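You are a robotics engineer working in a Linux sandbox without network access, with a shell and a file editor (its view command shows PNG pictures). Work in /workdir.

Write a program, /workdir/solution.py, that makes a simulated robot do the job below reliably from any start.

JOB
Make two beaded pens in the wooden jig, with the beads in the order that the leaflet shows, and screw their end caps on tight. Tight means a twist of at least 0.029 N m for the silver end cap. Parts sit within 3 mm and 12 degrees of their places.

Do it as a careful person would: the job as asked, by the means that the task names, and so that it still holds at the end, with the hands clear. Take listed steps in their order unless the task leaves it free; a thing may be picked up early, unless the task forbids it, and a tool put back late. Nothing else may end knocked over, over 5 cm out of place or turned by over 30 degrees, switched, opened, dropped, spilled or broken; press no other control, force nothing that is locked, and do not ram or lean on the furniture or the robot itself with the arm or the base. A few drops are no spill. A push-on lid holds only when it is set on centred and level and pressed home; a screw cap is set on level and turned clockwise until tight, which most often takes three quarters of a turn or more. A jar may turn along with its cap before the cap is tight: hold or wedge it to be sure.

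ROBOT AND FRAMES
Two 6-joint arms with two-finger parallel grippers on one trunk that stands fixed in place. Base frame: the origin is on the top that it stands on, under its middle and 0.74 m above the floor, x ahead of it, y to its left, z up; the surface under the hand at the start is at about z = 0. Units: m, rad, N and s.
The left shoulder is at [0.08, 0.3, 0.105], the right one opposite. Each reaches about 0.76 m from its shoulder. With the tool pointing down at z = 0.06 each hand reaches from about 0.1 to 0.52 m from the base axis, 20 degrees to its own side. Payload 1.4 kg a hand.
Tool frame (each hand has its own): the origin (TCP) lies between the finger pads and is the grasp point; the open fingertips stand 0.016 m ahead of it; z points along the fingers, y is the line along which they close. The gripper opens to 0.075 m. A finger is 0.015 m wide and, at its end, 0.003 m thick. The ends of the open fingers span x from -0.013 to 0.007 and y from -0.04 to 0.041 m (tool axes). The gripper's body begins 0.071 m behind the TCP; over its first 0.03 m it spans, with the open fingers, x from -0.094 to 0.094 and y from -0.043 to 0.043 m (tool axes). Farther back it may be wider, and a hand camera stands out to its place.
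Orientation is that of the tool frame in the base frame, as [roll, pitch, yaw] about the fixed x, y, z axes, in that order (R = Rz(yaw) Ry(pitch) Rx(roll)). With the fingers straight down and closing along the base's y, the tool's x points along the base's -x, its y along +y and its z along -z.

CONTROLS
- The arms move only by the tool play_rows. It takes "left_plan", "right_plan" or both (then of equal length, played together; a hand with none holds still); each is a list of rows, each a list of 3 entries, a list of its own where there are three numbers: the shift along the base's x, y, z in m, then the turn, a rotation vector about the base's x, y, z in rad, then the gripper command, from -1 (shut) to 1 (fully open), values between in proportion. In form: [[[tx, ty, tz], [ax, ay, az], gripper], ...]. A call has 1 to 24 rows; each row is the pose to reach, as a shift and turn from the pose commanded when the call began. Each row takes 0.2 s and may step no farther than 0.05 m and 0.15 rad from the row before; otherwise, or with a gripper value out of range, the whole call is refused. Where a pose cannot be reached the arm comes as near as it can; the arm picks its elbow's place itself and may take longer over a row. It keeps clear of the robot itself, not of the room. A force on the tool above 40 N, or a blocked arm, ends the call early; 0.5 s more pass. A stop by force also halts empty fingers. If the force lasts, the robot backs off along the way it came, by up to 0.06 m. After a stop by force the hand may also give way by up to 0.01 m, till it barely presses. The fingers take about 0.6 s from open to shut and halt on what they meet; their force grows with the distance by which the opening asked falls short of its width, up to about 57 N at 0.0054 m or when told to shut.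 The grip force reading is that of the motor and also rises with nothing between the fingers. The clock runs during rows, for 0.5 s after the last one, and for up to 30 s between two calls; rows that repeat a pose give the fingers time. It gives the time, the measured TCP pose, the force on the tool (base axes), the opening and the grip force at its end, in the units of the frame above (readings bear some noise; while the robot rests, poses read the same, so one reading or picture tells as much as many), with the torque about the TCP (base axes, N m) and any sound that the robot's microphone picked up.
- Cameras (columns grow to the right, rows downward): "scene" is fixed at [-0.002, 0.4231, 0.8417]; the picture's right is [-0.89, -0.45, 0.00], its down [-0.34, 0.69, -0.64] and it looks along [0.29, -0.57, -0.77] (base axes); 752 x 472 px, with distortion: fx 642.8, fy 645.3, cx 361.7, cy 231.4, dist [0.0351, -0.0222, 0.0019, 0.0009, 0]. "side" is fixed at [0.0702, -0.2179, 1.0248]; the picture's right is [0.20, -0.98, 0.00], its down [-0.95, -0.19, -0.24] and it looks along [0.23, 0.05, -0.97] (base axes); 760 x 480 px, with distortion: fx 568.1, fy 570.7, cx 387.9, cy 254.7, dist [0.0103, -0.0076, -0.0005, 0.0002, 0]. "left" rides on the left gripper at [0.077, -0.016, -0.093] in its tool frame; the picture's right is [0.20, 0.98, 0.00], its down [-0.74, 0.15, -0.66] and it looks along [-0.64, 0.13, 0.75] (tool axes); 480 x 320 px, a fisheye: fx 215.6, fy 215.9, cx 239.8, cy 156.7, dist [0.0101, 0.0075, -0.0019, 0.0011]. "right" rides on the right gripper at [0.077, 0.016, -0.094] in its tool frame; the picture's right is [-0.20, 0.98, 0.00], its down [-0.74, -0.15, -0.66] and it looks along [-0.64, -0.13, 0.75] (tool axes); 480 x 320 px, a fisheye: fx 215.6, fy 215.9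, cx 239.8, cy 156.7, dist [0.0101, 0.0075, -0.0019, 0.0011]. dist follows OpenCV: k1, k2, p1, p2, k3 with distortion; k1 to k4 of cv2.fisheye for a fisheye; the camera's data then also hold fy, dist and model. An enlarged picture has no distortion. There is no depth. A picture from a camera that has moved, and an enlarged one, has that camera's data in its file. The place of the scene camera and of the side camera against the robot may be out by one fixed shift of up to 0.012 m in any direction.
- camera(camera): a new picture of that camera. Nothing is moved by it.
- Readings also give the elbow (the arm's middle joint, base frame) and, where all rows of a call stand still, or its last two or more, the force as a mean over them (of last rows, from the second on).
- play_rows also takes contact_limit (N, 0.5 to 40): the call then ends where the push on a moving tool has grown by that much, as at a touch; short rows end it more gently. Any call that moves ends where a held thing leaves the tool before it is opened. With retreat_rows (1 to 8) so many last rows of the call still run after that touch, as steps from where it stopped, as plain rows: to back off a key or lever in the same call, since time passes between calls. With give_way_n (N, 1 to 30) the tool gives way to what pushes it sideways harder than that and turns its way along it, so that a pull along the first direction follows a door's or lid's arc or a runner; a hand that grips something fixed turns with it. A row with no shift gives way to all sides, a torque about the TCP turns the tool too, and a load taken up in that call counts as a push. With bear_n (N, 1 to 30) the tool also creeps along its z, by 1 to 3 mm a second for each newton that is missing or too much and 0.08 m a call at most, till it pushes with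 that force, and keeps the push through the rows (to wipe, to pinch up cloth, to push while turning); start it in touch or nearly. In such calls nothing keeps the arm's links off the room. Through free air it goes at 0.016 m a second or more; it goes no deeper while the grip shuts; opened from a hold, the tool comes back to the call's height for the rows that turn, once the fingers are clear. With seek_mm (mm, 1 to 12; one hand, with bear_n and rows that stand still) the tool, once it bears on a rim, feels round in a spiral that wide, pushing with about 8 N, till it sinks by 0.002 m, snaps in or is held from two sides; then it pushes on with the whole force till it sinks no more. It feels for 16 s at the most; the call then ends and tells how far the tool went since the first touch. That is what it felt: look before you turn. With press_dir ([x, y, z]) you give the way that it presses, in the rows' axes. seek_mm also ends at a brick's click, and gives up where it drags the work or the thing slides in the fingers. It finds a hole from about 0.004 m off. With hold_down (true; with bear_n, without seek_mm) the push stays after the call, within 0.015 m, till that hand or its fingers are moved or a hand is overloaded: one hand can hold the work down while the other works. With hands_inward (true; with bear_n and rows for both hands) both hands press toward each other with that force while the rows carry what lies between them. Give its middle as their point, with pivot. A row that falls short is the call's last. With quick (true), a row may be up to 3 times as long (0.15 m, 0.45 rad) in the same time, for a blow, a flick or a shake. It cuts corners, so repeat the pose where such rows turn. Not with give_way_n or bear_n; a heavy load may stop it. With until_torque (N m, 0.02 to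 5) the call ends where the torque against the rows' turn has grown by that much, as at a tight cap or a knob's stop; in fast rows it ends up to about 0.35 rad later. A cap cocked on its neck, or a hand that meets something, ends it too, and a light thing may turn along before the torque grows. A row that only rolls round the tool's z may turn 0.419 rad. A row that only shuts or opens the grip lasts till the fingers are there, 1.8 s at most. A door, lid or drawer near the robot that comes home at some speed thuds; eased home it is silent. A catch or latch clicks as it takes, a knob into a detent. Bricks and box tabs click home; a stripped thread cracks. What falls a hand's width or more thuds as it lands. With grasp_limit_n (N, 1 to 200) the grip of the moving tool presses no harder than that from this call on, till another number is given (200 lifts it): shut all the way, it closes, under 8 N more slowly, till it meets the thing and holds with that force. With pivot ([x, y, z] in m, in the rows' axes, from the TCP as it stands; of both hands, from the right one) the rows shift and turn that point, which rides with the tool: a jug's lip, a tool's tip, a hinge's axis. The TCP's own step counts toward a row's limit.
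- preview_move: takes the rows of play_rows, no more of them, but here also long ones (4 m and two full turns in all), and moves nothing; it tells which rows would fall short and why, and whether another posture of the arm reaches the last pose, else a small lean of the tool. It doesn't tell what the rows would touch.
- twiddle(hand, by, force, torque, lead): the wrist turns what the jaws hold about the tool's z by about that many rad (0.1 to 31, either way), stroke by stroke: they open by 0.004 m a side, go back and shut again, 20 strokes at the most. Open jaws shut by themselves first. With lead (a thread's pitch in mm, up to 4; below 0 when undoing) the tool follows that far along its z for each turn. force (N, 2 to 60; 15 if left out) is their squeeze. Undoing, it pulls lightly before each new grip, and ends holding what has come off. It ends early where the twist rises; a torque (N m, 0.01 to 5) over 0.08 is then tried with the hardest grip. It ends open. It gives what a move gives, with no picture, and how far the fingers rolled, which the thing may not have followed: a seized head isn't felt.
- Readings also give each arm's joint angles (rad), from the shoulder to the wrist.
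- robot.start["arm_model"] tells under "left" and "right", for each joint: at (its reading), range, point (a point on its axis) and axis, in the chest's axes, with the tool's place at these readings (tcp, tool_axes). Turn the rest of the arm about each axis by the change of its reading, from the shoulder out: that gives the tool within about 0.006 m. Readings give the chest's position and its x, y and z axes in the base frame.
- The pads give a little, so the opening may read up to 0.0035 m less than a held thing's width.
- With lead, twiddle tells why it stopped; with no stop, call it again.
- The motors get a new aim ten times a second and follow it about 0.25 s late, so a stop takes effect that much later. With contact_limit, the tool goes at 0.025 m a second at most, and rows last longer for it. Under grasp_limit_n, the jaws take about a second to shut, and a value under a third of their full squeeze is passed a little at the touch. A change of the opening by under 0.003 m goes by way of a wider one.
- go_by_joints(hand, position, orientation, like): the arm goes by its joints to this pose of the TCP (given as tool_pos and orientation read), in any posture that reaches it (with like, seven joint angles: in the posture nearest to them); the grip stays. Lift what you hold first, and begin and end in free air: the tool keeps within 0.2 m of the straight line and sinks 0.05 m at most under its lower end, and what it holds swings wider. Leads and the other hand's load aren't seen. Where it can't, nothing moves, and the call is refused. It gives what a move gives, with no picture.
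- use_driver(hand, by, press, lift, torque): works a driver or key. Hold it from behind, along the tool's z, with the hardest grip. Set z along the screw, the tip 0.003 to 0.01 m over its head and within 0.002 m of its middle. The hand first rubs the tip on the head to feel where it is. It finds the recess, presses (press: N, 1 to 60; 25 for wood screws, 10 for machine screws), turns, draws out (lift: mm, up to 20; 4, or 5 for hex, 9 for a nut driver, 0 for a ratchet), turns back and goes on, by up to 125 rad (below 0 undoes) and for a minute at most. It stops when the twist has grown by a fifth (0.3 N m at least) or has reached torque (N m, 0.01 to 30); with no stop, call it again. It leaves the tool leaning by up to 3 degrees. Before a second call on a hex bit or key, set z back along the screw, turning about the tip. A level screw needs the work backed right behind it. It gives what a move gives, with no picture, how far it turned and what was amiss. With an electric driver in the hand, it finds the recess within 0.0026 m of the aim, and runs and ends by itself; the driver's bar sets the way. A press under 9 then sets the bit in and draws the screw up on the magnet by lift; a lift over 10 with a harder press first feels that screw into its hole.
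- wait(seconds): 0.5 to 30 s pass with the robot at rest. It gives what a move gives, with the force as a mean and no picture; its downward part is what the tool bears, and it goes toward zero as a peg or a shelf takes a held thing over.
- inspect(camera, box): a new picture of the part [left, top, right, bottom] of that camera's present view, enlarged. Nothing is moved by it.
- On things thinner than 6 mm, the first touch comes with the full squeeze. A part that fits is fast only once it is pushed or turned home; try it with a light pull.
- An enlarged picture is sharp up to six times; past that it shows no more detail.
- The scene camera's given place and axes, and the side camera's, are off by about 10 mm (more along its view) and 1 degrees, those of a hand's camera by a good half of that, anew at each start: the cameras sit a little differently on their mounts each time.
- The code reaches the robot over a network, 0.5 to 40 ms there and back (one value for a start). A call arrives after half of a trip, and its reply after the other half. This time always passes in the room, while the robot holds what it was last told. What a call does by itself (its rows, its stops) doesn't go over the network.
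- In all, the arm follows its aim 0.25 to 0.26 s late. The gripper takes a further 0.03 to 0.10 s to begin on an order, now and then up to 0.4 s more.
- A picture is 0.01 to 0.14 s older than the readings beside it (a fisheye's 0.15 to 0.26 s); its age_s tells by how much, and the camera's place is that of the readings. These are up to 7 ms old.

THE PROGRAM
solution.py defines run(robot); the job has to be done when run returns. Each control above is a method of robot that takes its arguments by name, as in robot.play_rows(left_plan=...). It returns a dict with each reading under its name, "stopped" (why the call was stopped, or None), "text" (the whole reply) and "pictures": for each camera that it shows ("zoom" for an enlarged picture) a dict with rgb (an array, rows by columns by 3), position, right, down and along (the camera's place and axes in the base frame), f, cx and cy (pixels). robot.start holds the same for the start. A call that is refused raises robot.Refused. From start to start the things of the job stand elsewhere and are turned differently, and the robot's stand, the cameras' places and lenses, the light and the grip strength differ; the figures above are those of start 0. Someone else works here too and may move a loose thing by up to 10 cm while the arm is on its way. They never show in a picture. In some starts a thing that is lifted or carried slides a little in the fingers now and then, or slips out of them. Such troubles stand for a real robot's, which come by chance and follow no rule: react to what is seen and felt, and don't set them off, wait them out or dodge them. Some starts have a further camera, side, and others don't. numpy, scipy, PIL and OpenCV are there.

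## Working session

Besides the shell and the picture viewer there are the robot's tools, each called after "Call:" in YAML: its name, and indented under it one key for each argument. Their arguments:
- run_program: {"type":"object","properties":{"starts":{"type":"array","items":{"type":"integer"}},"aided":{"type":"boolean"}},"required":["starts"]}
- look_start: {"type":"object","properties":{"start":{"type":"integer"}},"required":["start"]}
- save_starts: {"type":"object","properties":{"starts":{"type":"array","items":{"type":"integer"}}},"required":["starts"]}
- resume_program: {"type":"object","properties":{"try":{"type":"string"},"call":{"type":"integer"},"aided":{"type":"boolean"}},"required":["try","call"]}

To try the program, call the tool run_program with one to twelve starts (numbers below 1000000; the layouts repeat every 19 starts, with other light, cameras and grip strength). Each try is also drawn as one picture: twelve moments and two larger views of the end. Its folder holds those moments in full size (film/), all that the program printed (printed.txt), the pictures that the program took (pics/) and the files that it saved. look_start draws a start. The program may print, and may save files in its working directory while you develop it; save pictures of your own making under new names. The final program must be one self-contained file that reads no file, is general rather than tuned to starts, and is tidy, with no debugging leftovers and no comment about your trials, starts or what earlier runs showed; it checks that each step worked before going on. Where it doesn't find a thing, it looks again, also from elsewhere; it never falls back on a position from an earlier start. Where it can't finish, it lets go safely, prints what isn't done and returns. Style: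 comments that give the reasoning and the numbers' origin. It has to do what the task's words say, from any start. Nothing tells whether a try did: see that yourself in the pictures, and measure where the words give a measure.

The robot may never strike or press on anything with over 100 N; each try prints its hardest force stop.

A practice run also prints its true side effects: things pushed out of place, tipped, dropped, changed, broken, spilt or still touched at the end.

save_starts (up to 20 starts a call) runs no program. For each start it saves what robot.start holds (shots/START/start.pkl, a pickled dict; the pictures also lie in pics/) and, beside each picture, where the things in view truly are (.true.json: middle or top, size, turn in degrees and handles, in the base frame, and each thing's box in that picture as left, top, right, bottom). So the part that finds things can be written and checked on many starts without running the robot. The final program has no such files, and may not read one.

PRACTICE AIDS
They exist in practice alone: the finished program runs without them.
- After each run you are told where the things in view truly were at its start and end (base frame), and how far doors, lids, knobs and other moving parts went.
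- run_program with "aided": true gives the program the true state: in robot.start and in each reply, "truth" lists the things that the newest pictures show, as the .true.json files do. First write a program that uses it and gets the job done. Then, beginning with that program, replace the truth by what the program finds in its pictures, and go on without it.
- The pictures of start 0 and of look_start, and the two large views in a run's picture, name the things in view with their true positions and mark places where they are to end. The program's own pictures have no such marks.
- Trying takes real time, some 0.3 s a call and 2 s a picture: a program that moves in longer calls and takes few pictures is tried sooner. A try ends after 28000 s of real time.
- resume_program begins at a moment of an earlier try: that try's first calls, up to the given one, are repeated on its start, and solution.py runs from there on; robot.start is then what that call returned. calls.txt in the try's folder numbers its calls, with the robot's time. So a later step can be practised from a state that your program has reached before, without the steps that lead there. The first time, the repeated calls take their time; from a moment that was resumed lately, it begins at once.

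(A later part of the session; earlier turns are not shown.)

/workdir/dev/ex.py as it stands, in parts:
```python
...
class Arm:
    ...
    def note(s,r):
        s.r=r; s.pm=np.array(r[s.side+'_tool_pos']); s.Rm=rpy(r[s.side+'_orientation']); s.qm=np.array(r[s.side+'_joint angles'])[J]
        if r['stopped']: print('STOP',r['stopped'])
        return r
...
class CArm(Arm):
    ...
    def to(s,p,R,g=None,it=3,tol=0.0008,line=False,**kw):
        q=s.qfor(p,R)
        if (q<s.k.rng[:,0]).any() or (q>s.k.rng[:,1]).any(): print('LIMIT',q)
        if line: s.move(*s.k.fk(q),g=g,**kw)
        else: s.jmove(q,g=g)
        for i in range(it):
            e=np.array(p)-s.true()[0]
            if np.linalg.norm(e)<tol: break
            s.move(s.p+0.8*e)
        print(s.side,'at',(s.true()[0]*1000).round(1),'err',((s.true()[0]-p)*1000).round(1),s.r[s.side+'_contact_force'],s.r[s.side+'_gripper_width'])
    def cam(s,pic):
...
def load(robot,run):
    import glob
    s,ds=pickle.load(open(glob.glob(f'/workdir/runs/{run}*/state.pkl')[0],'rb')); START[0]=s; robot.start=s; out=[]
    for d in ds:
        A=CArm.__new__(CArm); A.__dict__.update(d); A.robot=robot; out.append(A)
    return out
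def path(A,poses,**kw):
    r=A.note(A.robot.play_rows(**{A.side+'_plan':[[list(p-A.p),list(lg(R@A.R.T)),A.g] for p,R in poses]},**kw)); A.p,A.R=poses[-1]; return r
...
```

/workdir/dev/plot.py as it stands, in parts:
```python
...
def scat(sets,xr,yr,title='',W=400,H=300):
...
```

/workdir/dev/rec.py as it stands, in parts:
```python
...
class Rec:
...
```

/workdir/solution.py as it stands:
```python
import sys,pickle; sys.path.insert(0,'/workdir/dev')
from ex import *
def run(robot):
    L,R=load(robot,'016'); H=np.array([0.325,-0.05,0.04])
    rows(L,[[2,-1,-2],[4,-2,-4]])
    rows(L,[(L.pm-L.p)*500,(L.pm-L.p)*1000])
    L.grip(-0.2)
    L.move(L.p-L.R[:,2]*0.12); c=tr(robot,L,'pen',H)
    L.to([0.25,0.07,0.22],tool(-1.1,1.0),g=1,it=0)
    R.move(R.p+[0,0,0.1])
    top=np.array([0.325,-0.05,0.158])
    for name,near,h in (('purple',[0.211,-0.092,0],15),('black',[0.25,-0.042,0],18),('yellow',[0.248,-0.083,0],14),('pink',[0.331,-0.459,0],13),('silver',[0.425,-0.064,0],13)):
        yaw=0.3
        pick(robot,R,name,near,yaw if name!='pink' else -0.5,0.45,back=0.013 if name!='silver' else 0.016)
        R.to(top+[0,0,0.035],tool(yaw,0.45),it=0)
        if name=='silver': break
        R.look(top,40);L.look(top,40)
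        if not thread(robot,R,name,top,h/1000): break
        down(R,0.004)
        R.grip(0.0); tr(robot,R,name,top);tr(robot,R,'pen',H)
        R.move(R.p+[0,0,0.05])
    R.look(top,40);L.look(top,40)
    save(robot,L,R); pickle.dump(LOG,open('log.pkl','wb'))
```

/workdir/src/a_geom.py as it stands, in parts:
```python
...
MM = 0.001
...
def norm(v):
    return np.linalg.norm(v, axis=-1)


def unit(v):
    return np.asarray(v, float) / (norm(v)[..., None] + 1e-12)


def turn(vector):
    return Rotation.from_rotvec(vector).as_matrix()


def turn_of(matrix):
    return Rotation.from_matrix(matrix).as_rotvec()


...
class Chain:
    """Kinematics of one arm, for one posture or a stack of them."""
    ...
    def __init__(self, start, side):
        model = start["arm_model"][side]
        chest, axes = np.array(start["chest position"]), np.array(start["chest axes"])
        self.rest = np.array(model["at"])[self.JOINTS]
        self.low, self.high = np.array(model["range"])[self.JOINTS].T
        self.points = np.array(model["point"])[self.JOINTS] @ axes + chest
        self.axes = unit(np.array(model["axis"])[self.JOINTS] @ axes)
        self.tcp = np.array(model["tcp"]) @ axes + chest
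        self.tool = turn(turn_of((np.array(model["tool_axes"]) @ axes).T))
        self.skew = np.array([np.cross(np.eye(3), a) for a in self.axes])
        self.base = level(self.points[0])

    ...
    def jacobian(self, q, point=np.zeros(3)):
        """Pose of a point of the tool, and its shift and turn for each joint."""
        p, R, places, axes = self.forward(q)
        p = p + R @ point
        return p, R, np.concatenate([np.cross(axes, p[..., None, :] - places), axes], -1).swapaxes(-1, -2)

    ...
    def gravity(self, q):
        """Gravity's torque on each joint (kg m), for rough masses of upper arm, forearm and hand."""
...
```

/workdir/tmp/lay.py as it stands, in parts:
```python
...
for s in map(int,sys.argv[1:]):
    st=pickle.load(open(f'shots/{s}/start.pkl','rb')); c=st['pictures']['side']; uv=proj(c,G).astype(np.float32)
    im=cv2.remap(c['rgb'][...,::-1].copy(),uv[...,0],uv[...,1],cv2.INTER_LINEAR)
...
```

```bash
cd /workdir; cat > src/b_arm.py <<'E'


# ---------------------------------------------------------------- pictures

class View:
    """One picture of a hand camera, placed by the arm's calibration."""

    def __init__(self, arm, picture):
        self.arm, self.q, self.width = arm, arm.q, arm.width
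        self.rgb = np.ascontiguousarray(picture["rgb"])
        self.size = np.array(self.rgb.shape[1::-1])
        self.focal = np.array([picture["f"], picture.get("fy", picture["f"])])
        self.centre = np.array([picture["cx"], picture["cy"]])
        self.fisheye = picture["dist"] if picture.get("model") == "fisheye" else None
        self.place()

    def place(self):
        self.tcp, self.tool = self.arm.pose(self.q)
        self.eye, self.axes = self.arm.camera(self.q)

    def bend(self, angle):
        k, t = self.fisheye, angle * angle
        return angle * (1 + t * (k[0] + t * (k[1] + t * (k[2] + t * k[3]))))

    def pixel(self, d):
        """Where a direction, given in the camera's axes, shows."""
        if self.fisheye is None:
            return d[..., :2] / np.maximum(d[..., 2:], 1e-6) * self.focal + self.centre
        off = norm(d[..., :2])[..., None] + 1e-12
        return d[..., :2] / off * self.bend(np.arctan2(off, d[..., 2:])) * self.focal + self.centre

    def project(self, points):
        return self.pixel((np.asarray(points) - self.eye) @ self.axes)

    def direction(self, pixels):
        """The direction of pixels in the camera's axes."""
        xy = (np.asarray(pixels, float) - self.centre) / self.focal
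        if self.fisheye is None:
            return unit(np.concatenate([xy, np.ones_like(xy[..., :1])], -1))
        angle = bent = norm(xy)[..., None] + 1e-12
        for _ in range(6):
            angle = angle * bent / self.bend(angle)
        return np.concatenate([xy / bent * np.sin(angle), np.cos(angle)], -1)

    def ray(self, pixels):
        return self.direction(pixels) @ self.axes.T

    def on_plane(self, pixels, height):
        ray = self.ray(pixels)
        return self.eye + ray * (height - self.eye[2]) / np.minimum(ray[..., 2:], -1e-3)

    def holds(self, pixels, border=1):
        return ((pixels >= border) & (pixels <= self.size - 1 - border)).all(-1)

    def sample(self, image, pixels):
        pixels = np.asarray(pixels, np.float32)
        flat = pixels if pixels.ndim == 3 else pixels[None]
        out = cv2.remap(image, flat, None, cv2.INTER_LINEAR, borderMode=cv2.BORDER_REPLICATE)
        return out if pixels.ndim == 3 else out[0]


# ---------------------------------------------------------------- the arms

OPEN = 0.075
ROW_SHIFT, ROW_TURN = 0.045, 0.14       # a little under the limits of one row
ROWS_PER_CALL = 20                      # keeps a call's whole turn under half a circle


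class Arm:
    """One arm. Postures named q are as the motors read them; `true` corrects them."""

    def __init__(self, rig, side):
        self.rig, self.side = rig, side
        start = rig.robot.start
        self.chain = Chain(start, side)
        self.offset, self.flex = np.zeros(6), np.zeros(6)
        self.note(start)
        self.aim, self.jaws = self.q, 1.0
        p, R = self.chain.pose(self.q)
        picture = start["pictures"][side]
        axes = np.column_stack([picture["right"], picture["down"], picture["along"]])
        self.lens = R.T @ (np.array(picture["position"]) - p)
        self.lens_axes = turn(turn_of(R.T @ axes))
        self.wide = View(self, picture)

    def note(self, reply):
        """Fuse the joint angles (rounded to 1 mrad) with the pose (0.1 mm and 0.8 mrad of noise)."""
        q = np.array(reply[self.side + "_joint angles"])[Chain.JOINTS]
        p, R, J = self.chain.jacobian(q)
        read = Rotation.from_euler("xyz", reply[self.side + "_orientation"]).as_matrix()
        weight = 1 / np.repeat([0.1 * MM, 0.0008], 3)
        miss = np.r_[reply[self.side + "_tool_pos"] - p, turn_of(read @ R.T)] * weight
        self.q = q + np.linalg.lstsq(np.r_[J * weight[:, None], np.eye(6) / 0.00035],
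                                     np.r_[miss, np.zeros(6)], rcond=None)[0]
        self.width = reply[self.side + "_gripper_width"]
        self.force = np.array(reply[self.side + "_contact_force"])

    def true(self, q):
        return q + self.offset + self.flex * self.chain.gravity(q)

    def reading(self, true):
        """What the motors read in a true posture."""
        q = true - self.offset
        return q - self.flex * self.chain.gravity(q - self.flex * self.chain.gravity(q))

    def pose(self, q=None):
        return self.chain.pose(self.true(self.q if q is None else q))

    def camera(self, q=None):
        p, R = self.pose(q)
        return p + R @ self.lens, R @ self.lens_axes

    def look(self):
        reply = self.rig.note(self.rig.robot.camera(camera=self.side))
        return View(self, reply["pictures"][self.side])

    def enlarge(self, centre, half):
        """An enlarged picture about a pixel of the wide one."""
        centre = np.clip(np.round(centre), half, self.wide.size - half)
        box = [int(v) for v in np.r_[centre - half, centre + half]]
        reply = self.rig.note(self.rig.robot.inspect(camera=self.side, box=box))
        return View(self, reply["pictures"]["zoom"])

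    def zoom(self, point, radius):
        """An enlarged picture of what lies within radius of the point; 80 px give the full detail."""
        eye, axes = self.camera()
        half = np.clip(self.wide.focal[0] * radius / norm(point - eye), 40, 150)
        return self.enlarge(self.wide.pixel((point - eye) @ axes), int(half))

    def rows_to(self, waypoints):
        """Postures from the present aim through the waypoints, a row apart."""
        rows, last = [], self.aim
        for q in waypoints:
            for count in itertools.count(1):
                steps = np.linspace(last, q, count + 1)
                p, R = self.chain.pose(steps)
                if norm(np.diff(p, axis=0)).max() < ROW_SHIFT and \
                        norm(turn_of(R[1:] @ R[:-1].swapaxes(1, 2))).max() < ROW_TURN:
                    break
            rows, last = rows + list(steps[1:]), q
        return rows

    def anchor(self):
        """Rows count from the commanded pose, which no reading tells; going by joints sets it."""
        p, R = self.chain.pose(self.q)
        self.aim = self.q
        try:
            self.rig.note(self.rig.robot.go_by_joints(
                hand=self.side, position=p.tolist(), orientation=Rotation.from_matrix(R).as_euler("xyz").tolist()))
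        except self.rig.robot.Refused:
            pass


class Rig:
    """Both arms and the calls that move them."""

    def __init__(self, robot):
        self.robot = robot
        self.arms = [Arm(self, side) for side in ("left", "right")]

    def other(self, arm):
        return self.arms[arm is self.arms[0]]

    def note(self, reply):
        for arm in self.arms:
            arm.note(reply)
        return reply

    def play(self, plans, **options):
        """Move each arm through its waypoints. Returns why it was stopped, or None."""
        plans = {arm: arm.rows_to(waypoints) for arm, waypoints in plans.items()}
        length = max(map(len, plans.values()))
        for first in range(0, length, ROWS_PER_CALL):
            call = {}
            for arm, rows in plans.items():
                rows = np.array(rows + rows[-1:] * (length - len(rows)))[first:first + ROWS_PER_CALL]
                p0, R0 = arm.chain.pose(arm.aim)
                call[arm.side + "_plan"] = [[(p - p0).tolist(), turn_of(R @ R0.T).tolist(), arm.jaws]
                                            for p, R in zip(*arm.chain.pose(rows))]
                arm.aim = rows[-1]
            reply = self.note(self.robot.play_rows(**call, **options))
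            if reply["stopped"]:
                for arm in plans:
                    arm.aim = arm.q
                return reply["stopped"]
        return None
E
cat > tmp/t1.py <<'E'
SURVEY=np.array([(0,0,1.47,1.45,1.57,0),(-0.45,-0.15,1.6,1.48,1.57,0.3),(-0.3,0,1.47,1.48,1.75,-1.5),(0.6,-0.3,1.75,1.48,1.57,0),(1.2,-0.45,1.9,1.48,1.57,-0.3),(0.7,0.1,1.37,1.48,1.5,-1.6),(0.85,0.2,1.22,1.32,1.57,0),(0.75,0.15,1.3,1.48,1.85,1.4),(0.45,0.0,1.15,1.45,1.3,0.3),(0.25,0.1,1.25,1.22,1.57,0)])
import sys; sys.path.insert(0,'/workdir/dev')
from rec import Rec
def run(robot):
    rig=Rig(Rec(robot)); L,R=rig.arms
    rig.play({a:[np.r_[a.q[0],SURVEY[0][1:]]] for a in rig.arms})
    for a in rig.arms: a.anchor()
    for g in (1,-0.4):
        for a in rig.arms: a.jaws=g
        rig.play({a:[a.aim] for a in rig.arms})
        for a in rig.arms:
            p,Rt=a.pose()
            for s in ((-1,1) if g==1 else (0,)): a.zoom(p+Rt@[0,s*a.width/2,0.003],0.02)
    for a in rig.arms: a.jaws=1
    oL=[0,3,4,5,6,7,8,9,2,1]; oR=[0,1,2,9,1,3,4,5,6,7,8]
    oL=[0,1,2,9,8,7,6,5,4,3]; oR=[3,4,5,6,7,8,9,2,1,0]
    for i,j in zip(oL,oR):
        print(rig.play({L:[SURVEY[i]],R:[SURVEY[j]]}),L.pose()[0].round(2),R.pose()[0].round(2),abs(L.q-L.aim).max().round(3),abs(R.q-R.aim).max().round(3))
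        for a in rig.arms:
            a.look(); a.enlarge(np.array([140,100]),100); a.enlarge(np.array([340,100]),100)
E
cat src/a_geom.py src/b_arm.py tmp/t1.py > solution.py
```

```text
(no output)
```

Call:
run_program:
  starts: [11]

```text
start 11: the program crashed; ended at 3 s after 5 calls; force stops 0; side effects: none; picture: runs/022_start11/film.png
truly, at the start (base frame, m): pen blank middle [0.439, 0.329, 0.082], turned -89.0 degrees; purple round bead middle [0.413, 0.162, 0.008], turned -79.0 degrees; black daisy bead middle [0.393, 0.102, 0.009], turned 71.0 degrees; yellow drum bead middle [0.108, 0.152, 0.007], turned -88.0 degrees; pink round bead middle [0.501, 0.321, 0.007], turned -176.0 degrees; pen blank middle [0.437, 0.257, 0.082], turned -89.0 degrees; purple round bead middle [0.133, -0.198, 0.008], turned -96.0 degrees; black daisy bead middle [0.199, -0.156, 0.009], turned 83.0 degrees; yellow drum bead middle [0.169, 0.105, 0.007], turned 128.0 degrees; pink round bead middle [0.388, -0.113, 0.007], turned -65.0 degrees; silver end cap middle [0.262, 0.103, 0.007], turned 170.0 degrees; silver end cap middle [0.421, 0.015, 0.007], turned 59.0 degrees; pen blank rack middle [0.437, 0.293, 0.02], turned -89.0 degrees; bead board middle [0.305, 0.31, 0.008], turned -90.0 degrees; bead board middle [0.305, -0.09, 0.008], turned -90.0 degrees; leaflet middle [0.589, 0.01, 0.133], turned -90.0 degrees
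truly, at the end (base frame, m): pen blank middle [0.439, 0.329, 0.082], turned -89.0 degrees; purple round bead middle [0.413, 0.162, 0.008], turned -79.0 degrees; black daisy bead middle [0.393, 0.102, 0.009], turned 71.0 degrees; yellow drum bead middle [0.108, 0.152, 0.007], turned -88.0 degrees; pink round bead middle [0.501, 0.321, 0.007], turned -176.0 degrees; pen blank middle [0.437, 0.257, 0.082], turned -89.0 degrees; purple round bead middle [0.133, -0.198, 0.008], turned -96.0 degrees; black daisy bead middle [0.199, -0.156, 0.009], turned 83.0 degrees; yellow drum bead middle [0.169, 0.105, 0.007], turned 128.0 degrees; pink round bead middle [0.388, -0.113, 0.007], turned -65.0 degrees; silver end cap middle [0.262, 0.103, 0.007], turned 170.0 degrees; silver end cap middle [0.421, 0.015, 0.007], turned 59.0 degrees; bead board middle [0.305, 0.31, 0.008], turned -90.0 degrees; pen blank rack middle [0.437, 0.293, 0.02], turned -89.0 degrees; bead board middle [0.305, -0.09, 0.008], turned -90.0 degrees; bearing cover middle [0.365, 0.5, 0.005], turned -87.0 degrees
Traceback (most recent call last):
  File "solution.py", line 342, in run
    for s in ((-1,1) if g==1 else (0,)): a.zoom(p+Rt@[0,s*a.width/2,0.003],0.02)
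                                         ~~~~~~^^^^^^^^^^^^^^^^^^^^^^^^^^^^^^^^^
  File "solution.py", line 271, in zoom
    return self.enlarge(self.wide.pixel((point - eye) @ axes), int(half))
           ~~~~~~~~~~~~^^^^^^^^^^^^^^^^^^^^^^^^^^^^^^^^^^^^^^^^^^^^^^^^^^
  File "solution.py", line 264, in enlarge
    reply = self.rig.note(self.rig.robot.inspect(camera=self.side, box=box))
  File "solution.py", line 309, in note
    arm.note(reply)
    ~~~~~~~~^^^^^^^
  File "solution.py", line 231, in note
    q = np.array(reply[self.side + "_joint angles"])[Chain.JOINTS]
                 ~~~~~^^^^^^^^^^^^^^^^^^^^^^^^^^^^^
KeyError: 'left_joint angles'
```

```bash
cd /workdir; python3 - <<'E'
import sys; sys.path.insert(0,'dev')
from rec import *; import cv2,numpy as np
L=read('022')[1:]
for side in ('left','right'):
    ims=[r['pictures'][side]['rgb'][::-1,::-1,::-1] for n,k,r in L if n=='camera' and k['camera']==side]
    ims=[cv2.resize(i,None,fx=.75,fy=.75,interpolation=cv2.INTER_AREA) for i in ims]
    globals()[side]=np.vstack([np.hstack(ims[:5]),np.hstack(ims[5:])])
cv2.imwrite('tmp/m.png',np.vstack([left,right]))
E
```

```text
Traceback (most recent call last):
  File "<stdin>", line 7, in <module>
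    return _nx.concatenate(arrs, 1, dtype=dtype, casting=casting)
           ~~~~~~~~~~~~~~~^^^^^^^^^^^^^^^^^^^^^^^^^^^^^^^^^^^^^^^
ValueError: need at least one array to concatenate
```

View /workdir/tmp/m.png

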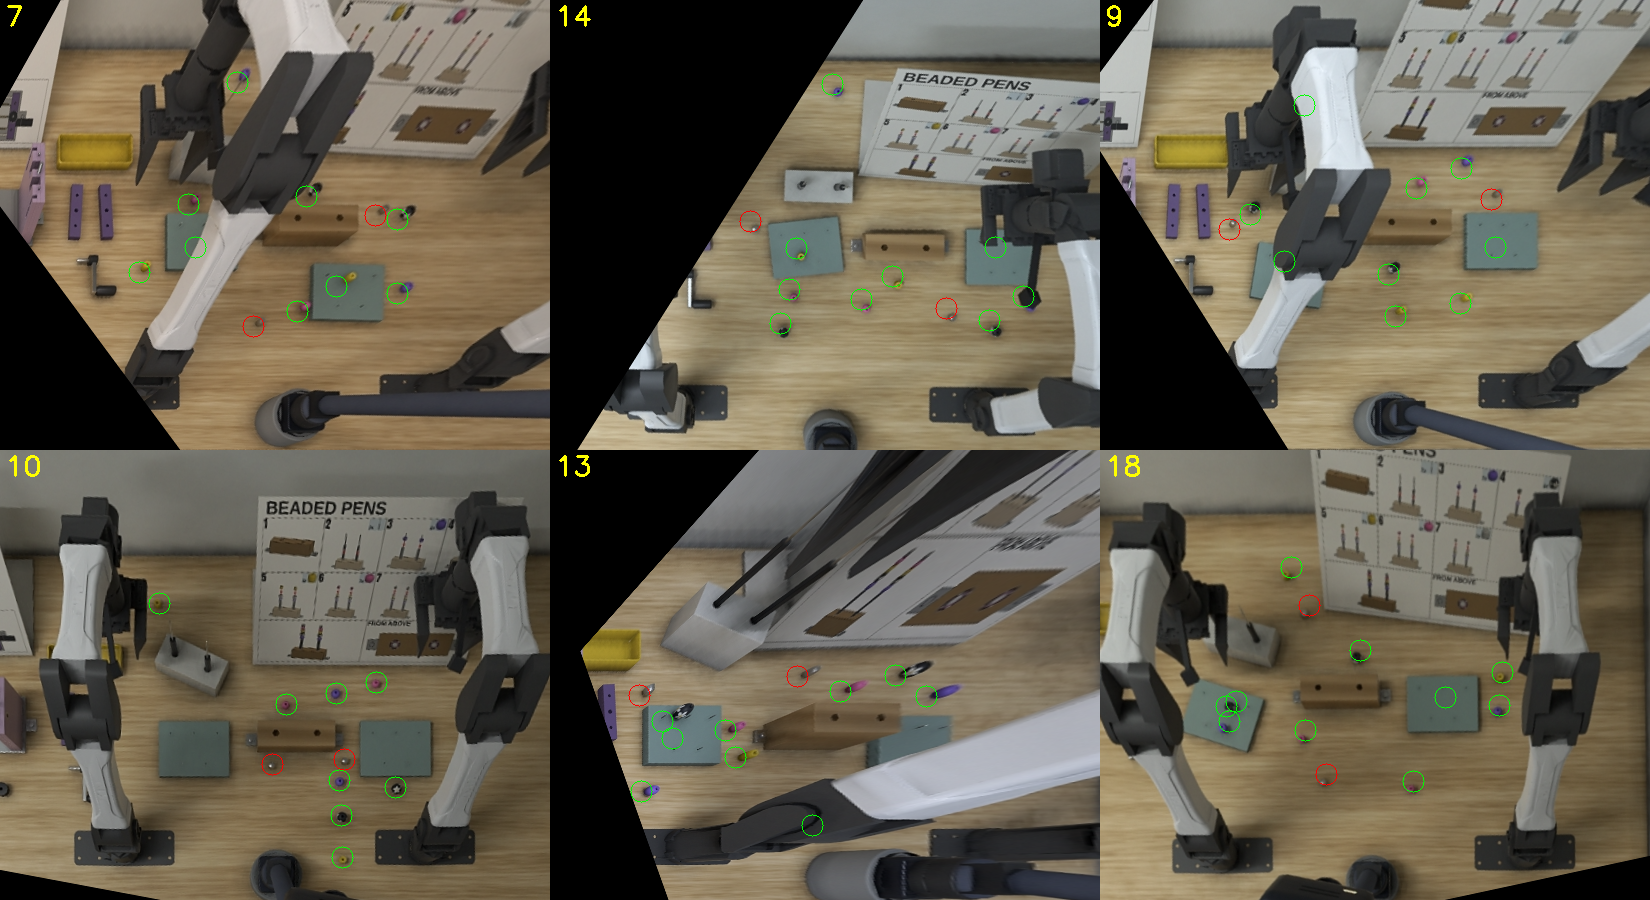

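```bash
cd /workdir; rm tmp/m.png; python3 - <<'E'
s=open('src/b_arm.py').read()
s=s.replace('''        reply = self.rig.note(self.rig.robot.camera(camera=self.side))
        return View(self, reply["pictures"][self.side])''','''        return View(self, self.rig.robot.camera(camera=self.side)["pictures"][self.side])''')
s=s.replace('''        reply = self.rig.note(self.rig.robot.inspect(camera=self.side, box=box))
        return View(self, reply["pictures"]["zoom"])''','''        return View(self, self.rig.robot.inspect(camera=self.side, box=box)["pictures"]["zoom"])''')
open('src/b_arm.py','w').write(s)
E
cat src/a_geom.py src/b_arm.py tmp/t1.py > solution.py
cat > dev/wide.py <<'E'
import sys; sys.path.insert(0,'/workdir/dev')
from rec import *; import cv2,numpy as np
L=read(sys.argv[1])[1:]; out=[]
for side in ('left','right'):
    ims=[r['pictures'][side]['rgb'][::-1,::-1,::-1] for n,k,r in L if n=='camera' and k['camera']==side][:10]
    ims=[cv2.resize(i,None,fx=.75,fy=.75,interpolation=cv2.INTER_AREA) for i in ims]
    out+=[np.hstack(ims[:5]),np.hstack(ims[5:])]
cv2.imwrite('/workdir/tmp/m.png',np.vstack(out))
E
```

```text
(no output)
```

Call:
run_program:
  starts: [11]

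```text
start 11: the program ran to its end; ended at 32 s after 81 calls; force stops 0; side effects: none; picture: runs/023_start11/film.png
truly, at the start (base frame, m): pen blank middle [0.439, 0.329, 0.082], turned -89.0 degrees; purple round bead middle [0.413, 0.162, 0.008], turned -79.0 degrees; black daisy bead middle [0.393, 0.102, 0.009], turned 71.0 degrees; yellow drum bead middle [0.108, 0.152, 0.007], turned -88.0 degrees; pink round bead middle [0.501, 0.321, 0.007], turned -176.0 degrees; pen blank middle [0.437, 0.257, 0.082], turned -89.0 degrees; purple round bead middle [0.133, -0.198, 0.008], turned -96.0 degrees; black daisy bead middle [0.199, -0.156, 0.009], turned 83.0 degrees; yellow drum bead middle [0.169, 0.105, 0.007], turned 128.0 degrees; pink round bead middle [0.388, -0.113, 0.007], turned -65.0 degrees; silver end cap middle [0.262, 0.103, 0.007], turned 170.0 degrees; silver end cap middle [0.421, 0.015, 0.007], turned 59.0 degrees; pen blank rack middle [0.437, 0.293, 0.02], turned -89.0 degrees; bead board middle [0.305, 0.31, 0.008], turned -90.0 degrees; bead board middle [0.305, -0.09, 0.008], turned -90.0 degrees; leaflet middle [0.589, 0.01, 0.133], turned -90.0 degrees
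truly, at the end (base frame, m): pen blank middle [0.439, 0.329, 0.082], turned -89.0 degrees; purple round bead middle [0.413, 0.162, 0.008], turned -79.0 degrees; black daisy bead middle [0.393, 0.102, 0.009], turned 71.0 degrees; yellow drum bead middle [0.108, 0.152, 0.007], turned -88.0 degrees; pink round bead middle [0.501, 0.321, 0.007], turned -176.0 degrees; pen blank middle [0.437, 0.257, 0.082], turned -89.0 degrees; purple round bead middle [0.133, -0.198, 0.008], turned -96.0 degrees; black daisy bead middle [0.199, -0.156, 0.009], turned 83.0 degrees; yellow drum bead middle [0.169, 0.105, 0.007], turned 128.0 degrees; pink round bead middle [0.388, -0.113, 0.007], turned -65.0 degrees; silver end cap middle [0.262, 0.103, 0.007], turned 170.0 degrees; silver end cap middle [0.421, 0.015, 0.007], turned 59.0 degrees; bead board middle [0.305, 0.31, 0.008], turned -90.0 degrees; bead board middle [0.305, -0.09, 0.008], turned -90.0 degrees; pen blank rack middle [0.437, 0.293, 0.02], turned -89.0 degrees; crank handle middle [0.237, 0.521, 0.009], turned -90.0 degrees
None [0.33 0.3  0.21] [ 0.21 -0.19  0.2 ] 0.003 0.01
None [0.27 0.39 0.21] [ 0.13 -0.16  0.19] 0.01 0.007
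None [0.32 0.46 0.23] [ 0.33 -0.11  0.21] 0.008 0.007
None [0.41 0.21 0.25] [ 0.29 -0.03  0.22] 0.012 0.01
None [0.31 0.12 0.3 ] [ 0.31 -0.07  0.21] 0.011 0.006
None [0.31 0.07 0.22] [ 0.31 -0.12  0.3 ] 0.007 0.011
None [0.3  0.03 0.22] [ 0.41 -0.21  0.26] 0.01 0.013
None [0.34 0.11 0.21] [ 0.33 -0.43  0.23] 0.01 0.095
None [0.13 0.16 0.19] [ 0.27 -0.39  0.21] 0.008 0.01
None [0.21 0.2  0.2 ] [ 0.33 -0.3   0.21] 0.011 0.007
```

```bash
cd /workdir; python3 dev/wide.py 023
```

```text
(no output)
```

View /workdir/tmp/m.png

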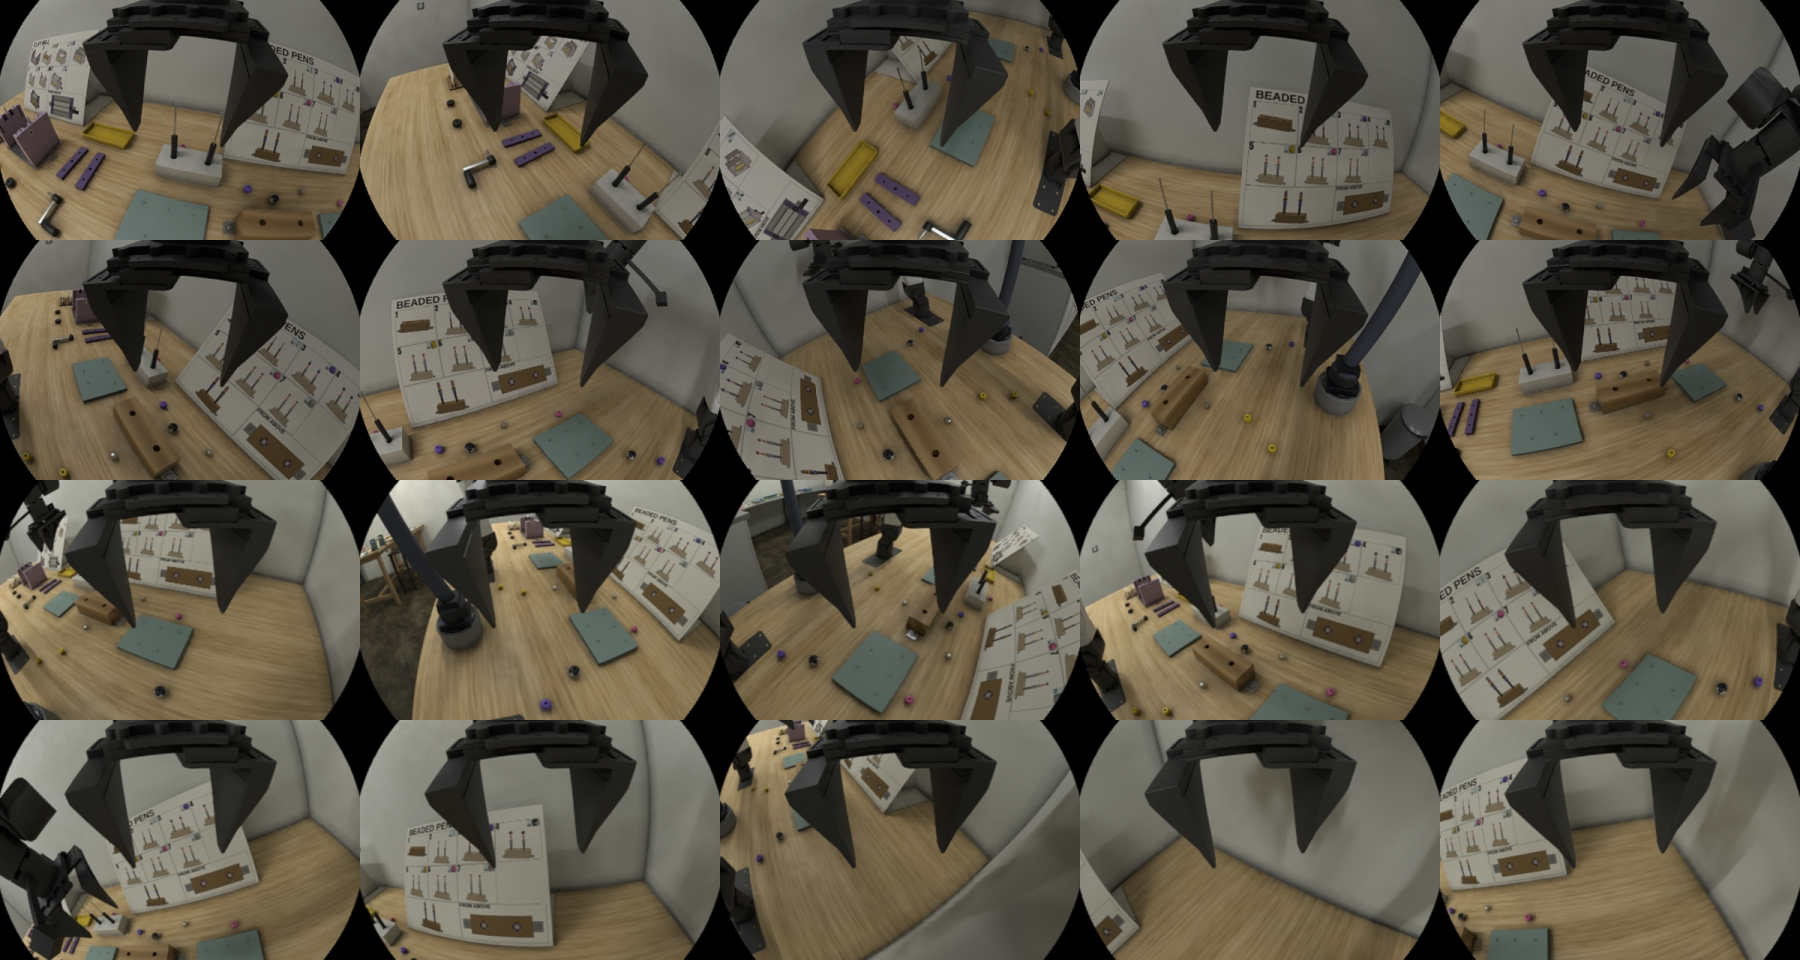

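```bash
cd /workdir
cat > dev/lib.py <<'E'
import sys,glob,pickle,json,time; sys.path.insert(0,'/workdir/dev')
from rec import *
exec(compile(''.join(open(f).read() for f in sorted(glob.glob('/workdir/src/*.py'))),'/workdir/tmp/all.py','exec'))
open('/workdir/tmp/all.py','w').write(''.join(open(f).read() for f in sorted(glob.glob('/workdir/src/*.py'))))
np.set_printoptions(precision=2,suppress=True,linewidth=190)
def views(run):
    log=read(run); rob=type('R',(),{'start':log[0]}); rig=Rig(rob); V=[]
    for n,k,r in log[1:]:
        if isinstance(r,str): continue
        if n in('camera','inspect'):
            a=rig.arms[k['camera']=='right']; p=r['pictures']['zoom' if n=='inspect' else a.side]; v=View(a,p); v.pic=p; v.n=len(V); V.append(v)
        elif 'left_tool_pos' in r: rig.note(r)
    return rig,V
def truth(s):
    T={}
    for f in glob.glob(f'/workdir/shots/{s%19}/pics/*.true.json'):
        for t in json.load(open(f))['things']: T[(t['name'],tuple(t['centre']))]=t
    return list(T.values())
def show(ims,cols=4,name='m',gamma=1):
    ims=[np.dstack([i]*3) if i.ndim==2 else i for i in ims]; H=max(i.shape[0] for i in ims); W=max(i.shape[1] for i in ims)
    ims=[np.pad(i,((0,H-i.shape[0]),(0,W-i.shape[1]),(0,0))) for i in ims]; ims+=[ims[0]*0]*(-len(ims)%cols if len(ims)>cols else 0)
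    M=np.vstack([np.hstack(ims[i:i+cols]) for i in range(0,len(ims),cols)])
    cv2.imwrite(f'/workdir/tmp/{name}.png',(255*(M[...,::-1]/255.)**gamma).astype(np.uint8))
def dots(im,px,col=(0,255,0),r=1):
    for p in np.reshape(px,(-1,2)):
        if np.abs(p).max()<5000: cv2.circle(im,(int(p[0]*16),int(p[1]*16)),r*16,col,-1,cv2.LINE_AA,4)
    return im
E
python3 - <<'E'
import sys; sys.path.insert(0,'dev')
from lib import *
rig,V=views('023')
for v in V[6:30:3]:
    p,R=v.arm.chain.pose(v.q); c=v.pic; A=np.c_[c['right'],c['down'],c['along']]
    print(v.arm.side,R.T@(c['position']-p)*1000,turn_of(R.T@A)*1000,v.q)
for v in V[:9]: print(v.pic['position'],v.focal,v.centre,v.size,v.width)
show([v.rgb[::-1,::-1] for v in (V[0],V[1],V[4],V[5])],gamma=0.5)
E
```

```text
left [ 76.31 -16.29 -92.9 ] [-600.   -489.87 1303.37] [ 0.   -0.    1.47  1.45  1.57  0.  ]
right [ 77.2   15.75 -93.54] [-514.69 -633.96 1689.95] [ 0.6  -0.3   1.75  1.47  1.57  0.  ]
left [ 76.93 -16.8  -93.05] [-598.6  -489.26 1304.02] [-0.45 -0.14  1.59  1.48  1.58  0.3 ]
right [ 77.64  15.58 -93.6 ] [-514.09 -632.89 1689.6 ] [ 1.19 -0.45  1.9   1.48  1.57 -0.29]
left [ 77.03 -15.36 -93.34] [-600.2  -487.69 1303.35] [-0.3  -0.    1.47  1.49  1.74 -1.49]
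right [ 78.21  15.87 -94.05] [-512.89 -632.86 1690.26] [ 0.71  0.1   1.37  1.48  1.51 -1.6 ]
left [ 76.63 -15.97 -92.7 ] [-600.47 -489.16 1303.85] [ 0.25  0.1   1.24  1.23  1.58 -0.  ]
right [ 77.05  15.68 -93.81] [-514.51 -634.16 1688.98] [ 0.84  0.19  1.23  1.33  1.56 -0.01]
[0.23 0.25 0.28] [1133.1 1133.1] [605.4 344.3] [480 480] 0.0749
[0.23 0.25 0.28] [1162.2 1162.2] [-109.   225.8] [480 480] 0.0749
[ 0.23 -0.28  0.28] [1167.2 1167.2] [581.6 226. ] [480 480] 0.075
[ 0.23 -0.28  0.28] [1133.1 1133.1] [-128.3  344.7] [480 480] 0.075
[0.23 0.25 0.28] [1257.3 1257.3] [232.4 286.8] [480 480] 0.0226
[ 0.23 -0.28  0.28] [1259.3 1259.3] [238.7 286.6] [480 480] 0.0222
[0.23 0.28 0.28] [215.6 215.9] [239.8 156.7] [480 320] 0.0751
[0.23 0.28 0.28] [197.5 197.5] [423.3 423.3] [480 480] 0.0751
[0.23 0.28 0.28] [197.4 197.4] [ 56.5 423.2] [480 480] 0.0751
```

View /workdir/tmp/m.png

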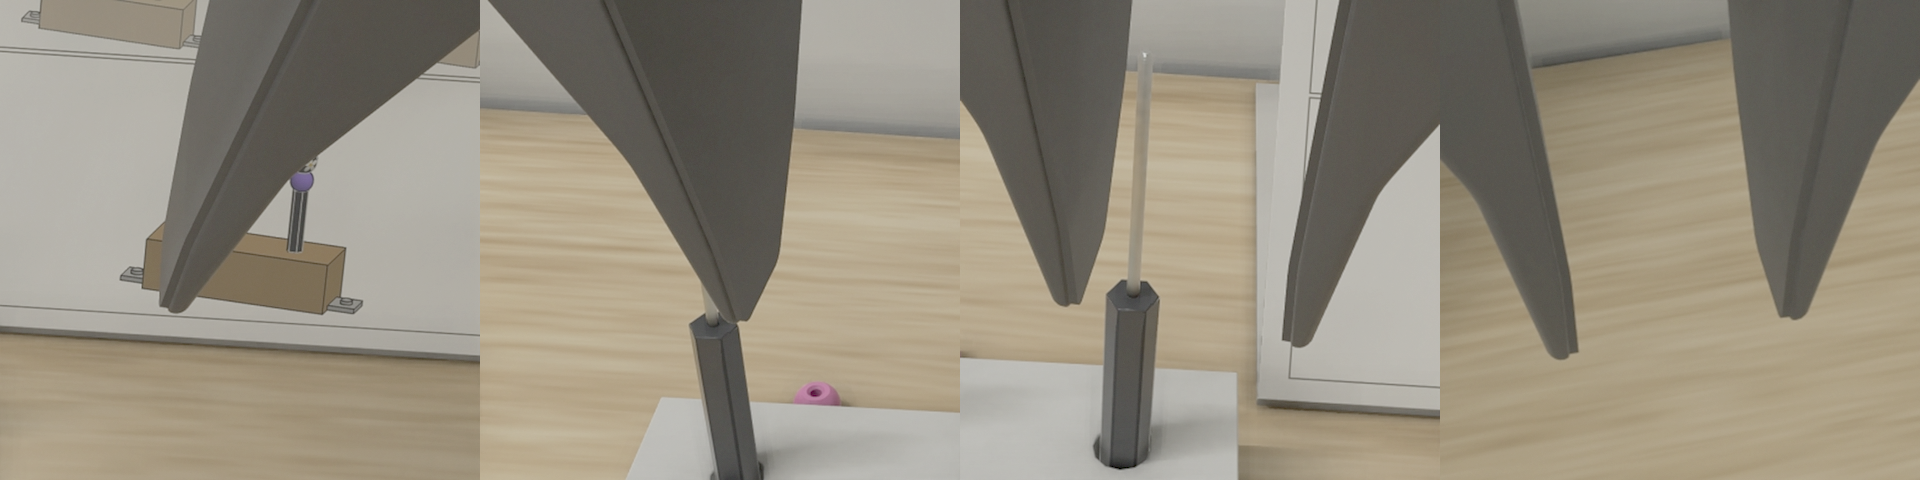

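```bash
cd /workdir; cat > tmp/col.py <<'E'
import sys; sys.path.insert(0,'dev')
from lib import *; from plot import scat
S={}; W=[]
for s in range(19):
    st=pickle.load(open(f'shots/{s}/start.pkl','rb'))
    for cam in ('left','right'):
        rgb=st['pictures'][cam]['rgb']; l=np.log(cv2.GaussianBlur(rgb.astype(np.float32),(0,0),0.7)+4); uv=np.dstack([l[...,0]-l[...,1],l[...,2]-l[...,1],l[...,1]])
        t=uv[:150,60:420].reshape(-1,3); m=(t[:,0]-t[:,1]>0.3)&(t[:,0]>0.05)&(t[:,1]>-0.8); w=np.median(t[m],0); W.append(w)
        S.setdefault('wood',[]).extend((t[::900]-w))
        for th in json.load(open(f'shots/{s}/pics/000_{cam}.true.json'))['things']:
            b=th['box']; n=th['name'][:6]
            if n[:3] in('pur','pin','yel') and b[2]-b[0]>9:
                x,y=int((b[0]+b[2])/2),int((b[1]+b[3])/2); S.setdefault(n,[]).extend((uv[max(y-2,0):y+3:2,x-2:x+3:2]-w).reshape(-1,3))
print(np.array(W).mean(0),np.array(W).std(0),np.array(W).min(0),np.array(W).max(0))
K=list(S); print(K)
show([scat([(np.array(S[k])[:,0],np.array(S[k])[:,1]) for k in K],(-0.6,1.3),(-2,1.6),W=650,H=600)[...,::-1],scat([(np.array(S[k])[:,2],np.array(S[k])[:,1]) for k in K],(-2.5,1),(-2,1.6),W=650,H=600)[...,::-1]])
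E
python3 tmp/col.py
```

```text
Traceback (most recent call last):
  File "/workdir/tmp/col.py", line 11, in <module>
    b=th['box']; n=th['name'][:6]
      ~~^^^^^^^
KeyError: 'box'
```

View /workdir/tmp/m.png

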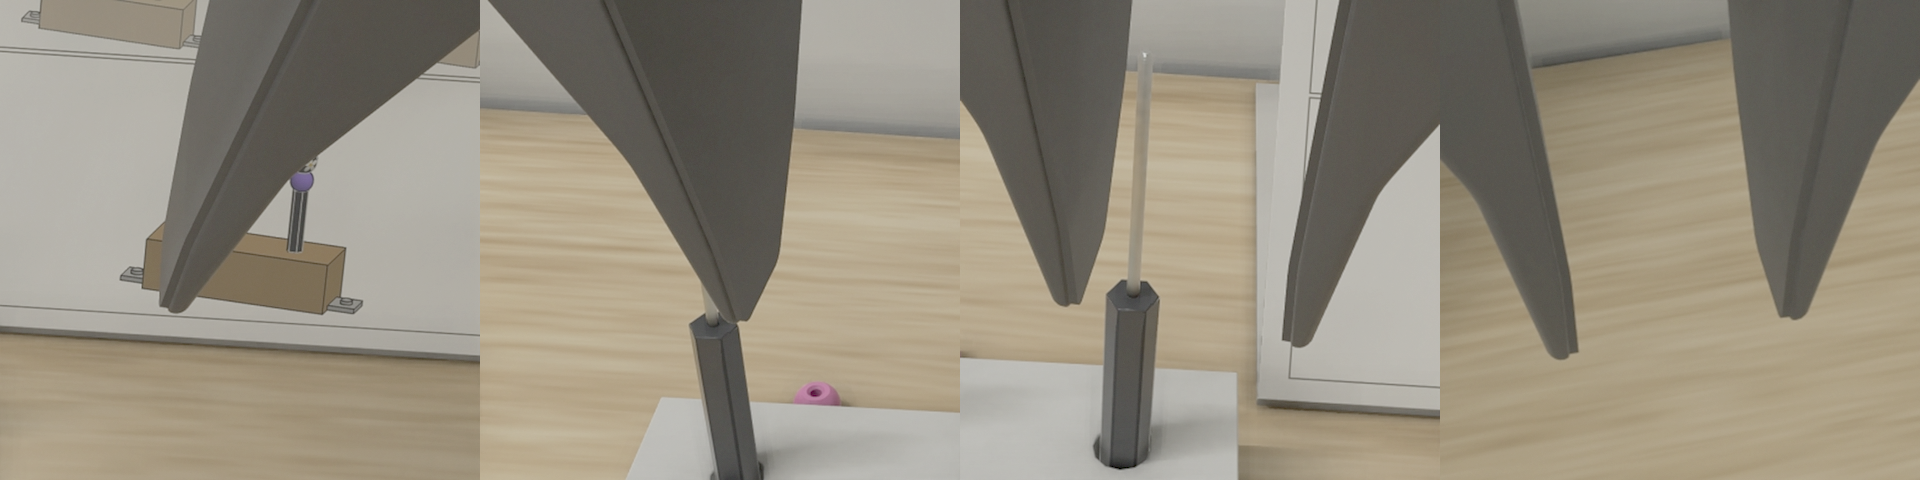

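```bash
cd /workdir; echo "import os
if os.path.exists('/workdir/tmp/m.png'): os.remove('/workdir/tmp/m.png')" >> dev/lib.py
cat > tmp/t1.py <<'E'
SURVEY=np.array([(0,-0.05,1.5,1.47,1.57,0),(0.05,-0.25,1.7,1.48,1.57,1.0),(0.0,-0.45,1.9,1.48,1.57,0.0),(0.25,0,1.47,1.48,1.6,-1.4),(0.3,0.05,1.2,1.45,1.57,0),(0.75,0.15,1.3,1.48,1.85,1.4),(0.85,0.1,1.32,1.45,1.57,0),(0.7,0.1,1.37,1.48,1.5,-1.6),(1.2,-0.45,1.9,1.48,1.57,-0.3),(0.6,-0.3,1.75,1.48,1.57,0)])
import sys,glob,json; sys.path.insert(0,'/workdir/dev')
from rec import Rec
import os
def run(robot):
    s=int(os.getcwd().split('start')[-1])%19; T={}
    for f in glob.glob(f'/workdir/shots/{s}/pics/*.true.json'):
        for t in json.load(open(f))['things']:
            if t['size'][0]<0.03 and t['size'][1]<0.03 and t['size'][2]<0.04: T[tuple(t['centre'])]=t
    rig=Rig(Rec(robot)); L,R=rig.arms
    rig.play({a:[np.r_[a.q[0],SURVEY[0][1:]]] for a in rig.arms})
    for a in rig.arms: a.anchor()
    for g in (1,-0.4):
        for a in rig.arms: a.jaws=g
        rig.play({a:[SURVEY[2]] for a in rig.arms})
        for a in rig.arms:
            p,Rt=a.pose()
            for s in ((-1,1) if g==1 else (0,)): a.zoom(p+Rt@[0,s*a.width/2,0.003],0.02)
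    for a in rig.arms: a.jaws=1
    oL=[2,1,0,3,4,5,6,7,8,9]; oR=[9,8,7,6,5,4,3,0,1,2]; n=0
    for i,j in zip(oL,oR):
        r=rig.play({L:[SURVEY[i]],R:[SURVEY[j]]}); e=[abs(a.q-a.aim).max().round(3) for a in rig.arms]
        if r or max(e)>0.025: print(i,j,r,e)
        for a in rig.arms:
            v=a.look(); n+=1
            P=[np.array(c) for c in T if v.holds(v.project(np.array(c)),25) and v.project(np.array(c))[1]<170]
            for p in (P[n%3::3] if len(P)>3 else P)[:2]: a.zoom(p,0.02)
E
cat src/a_geom.py src/b_arm.py tmp/t1.py > solution.py
```

```text
(no output)
```

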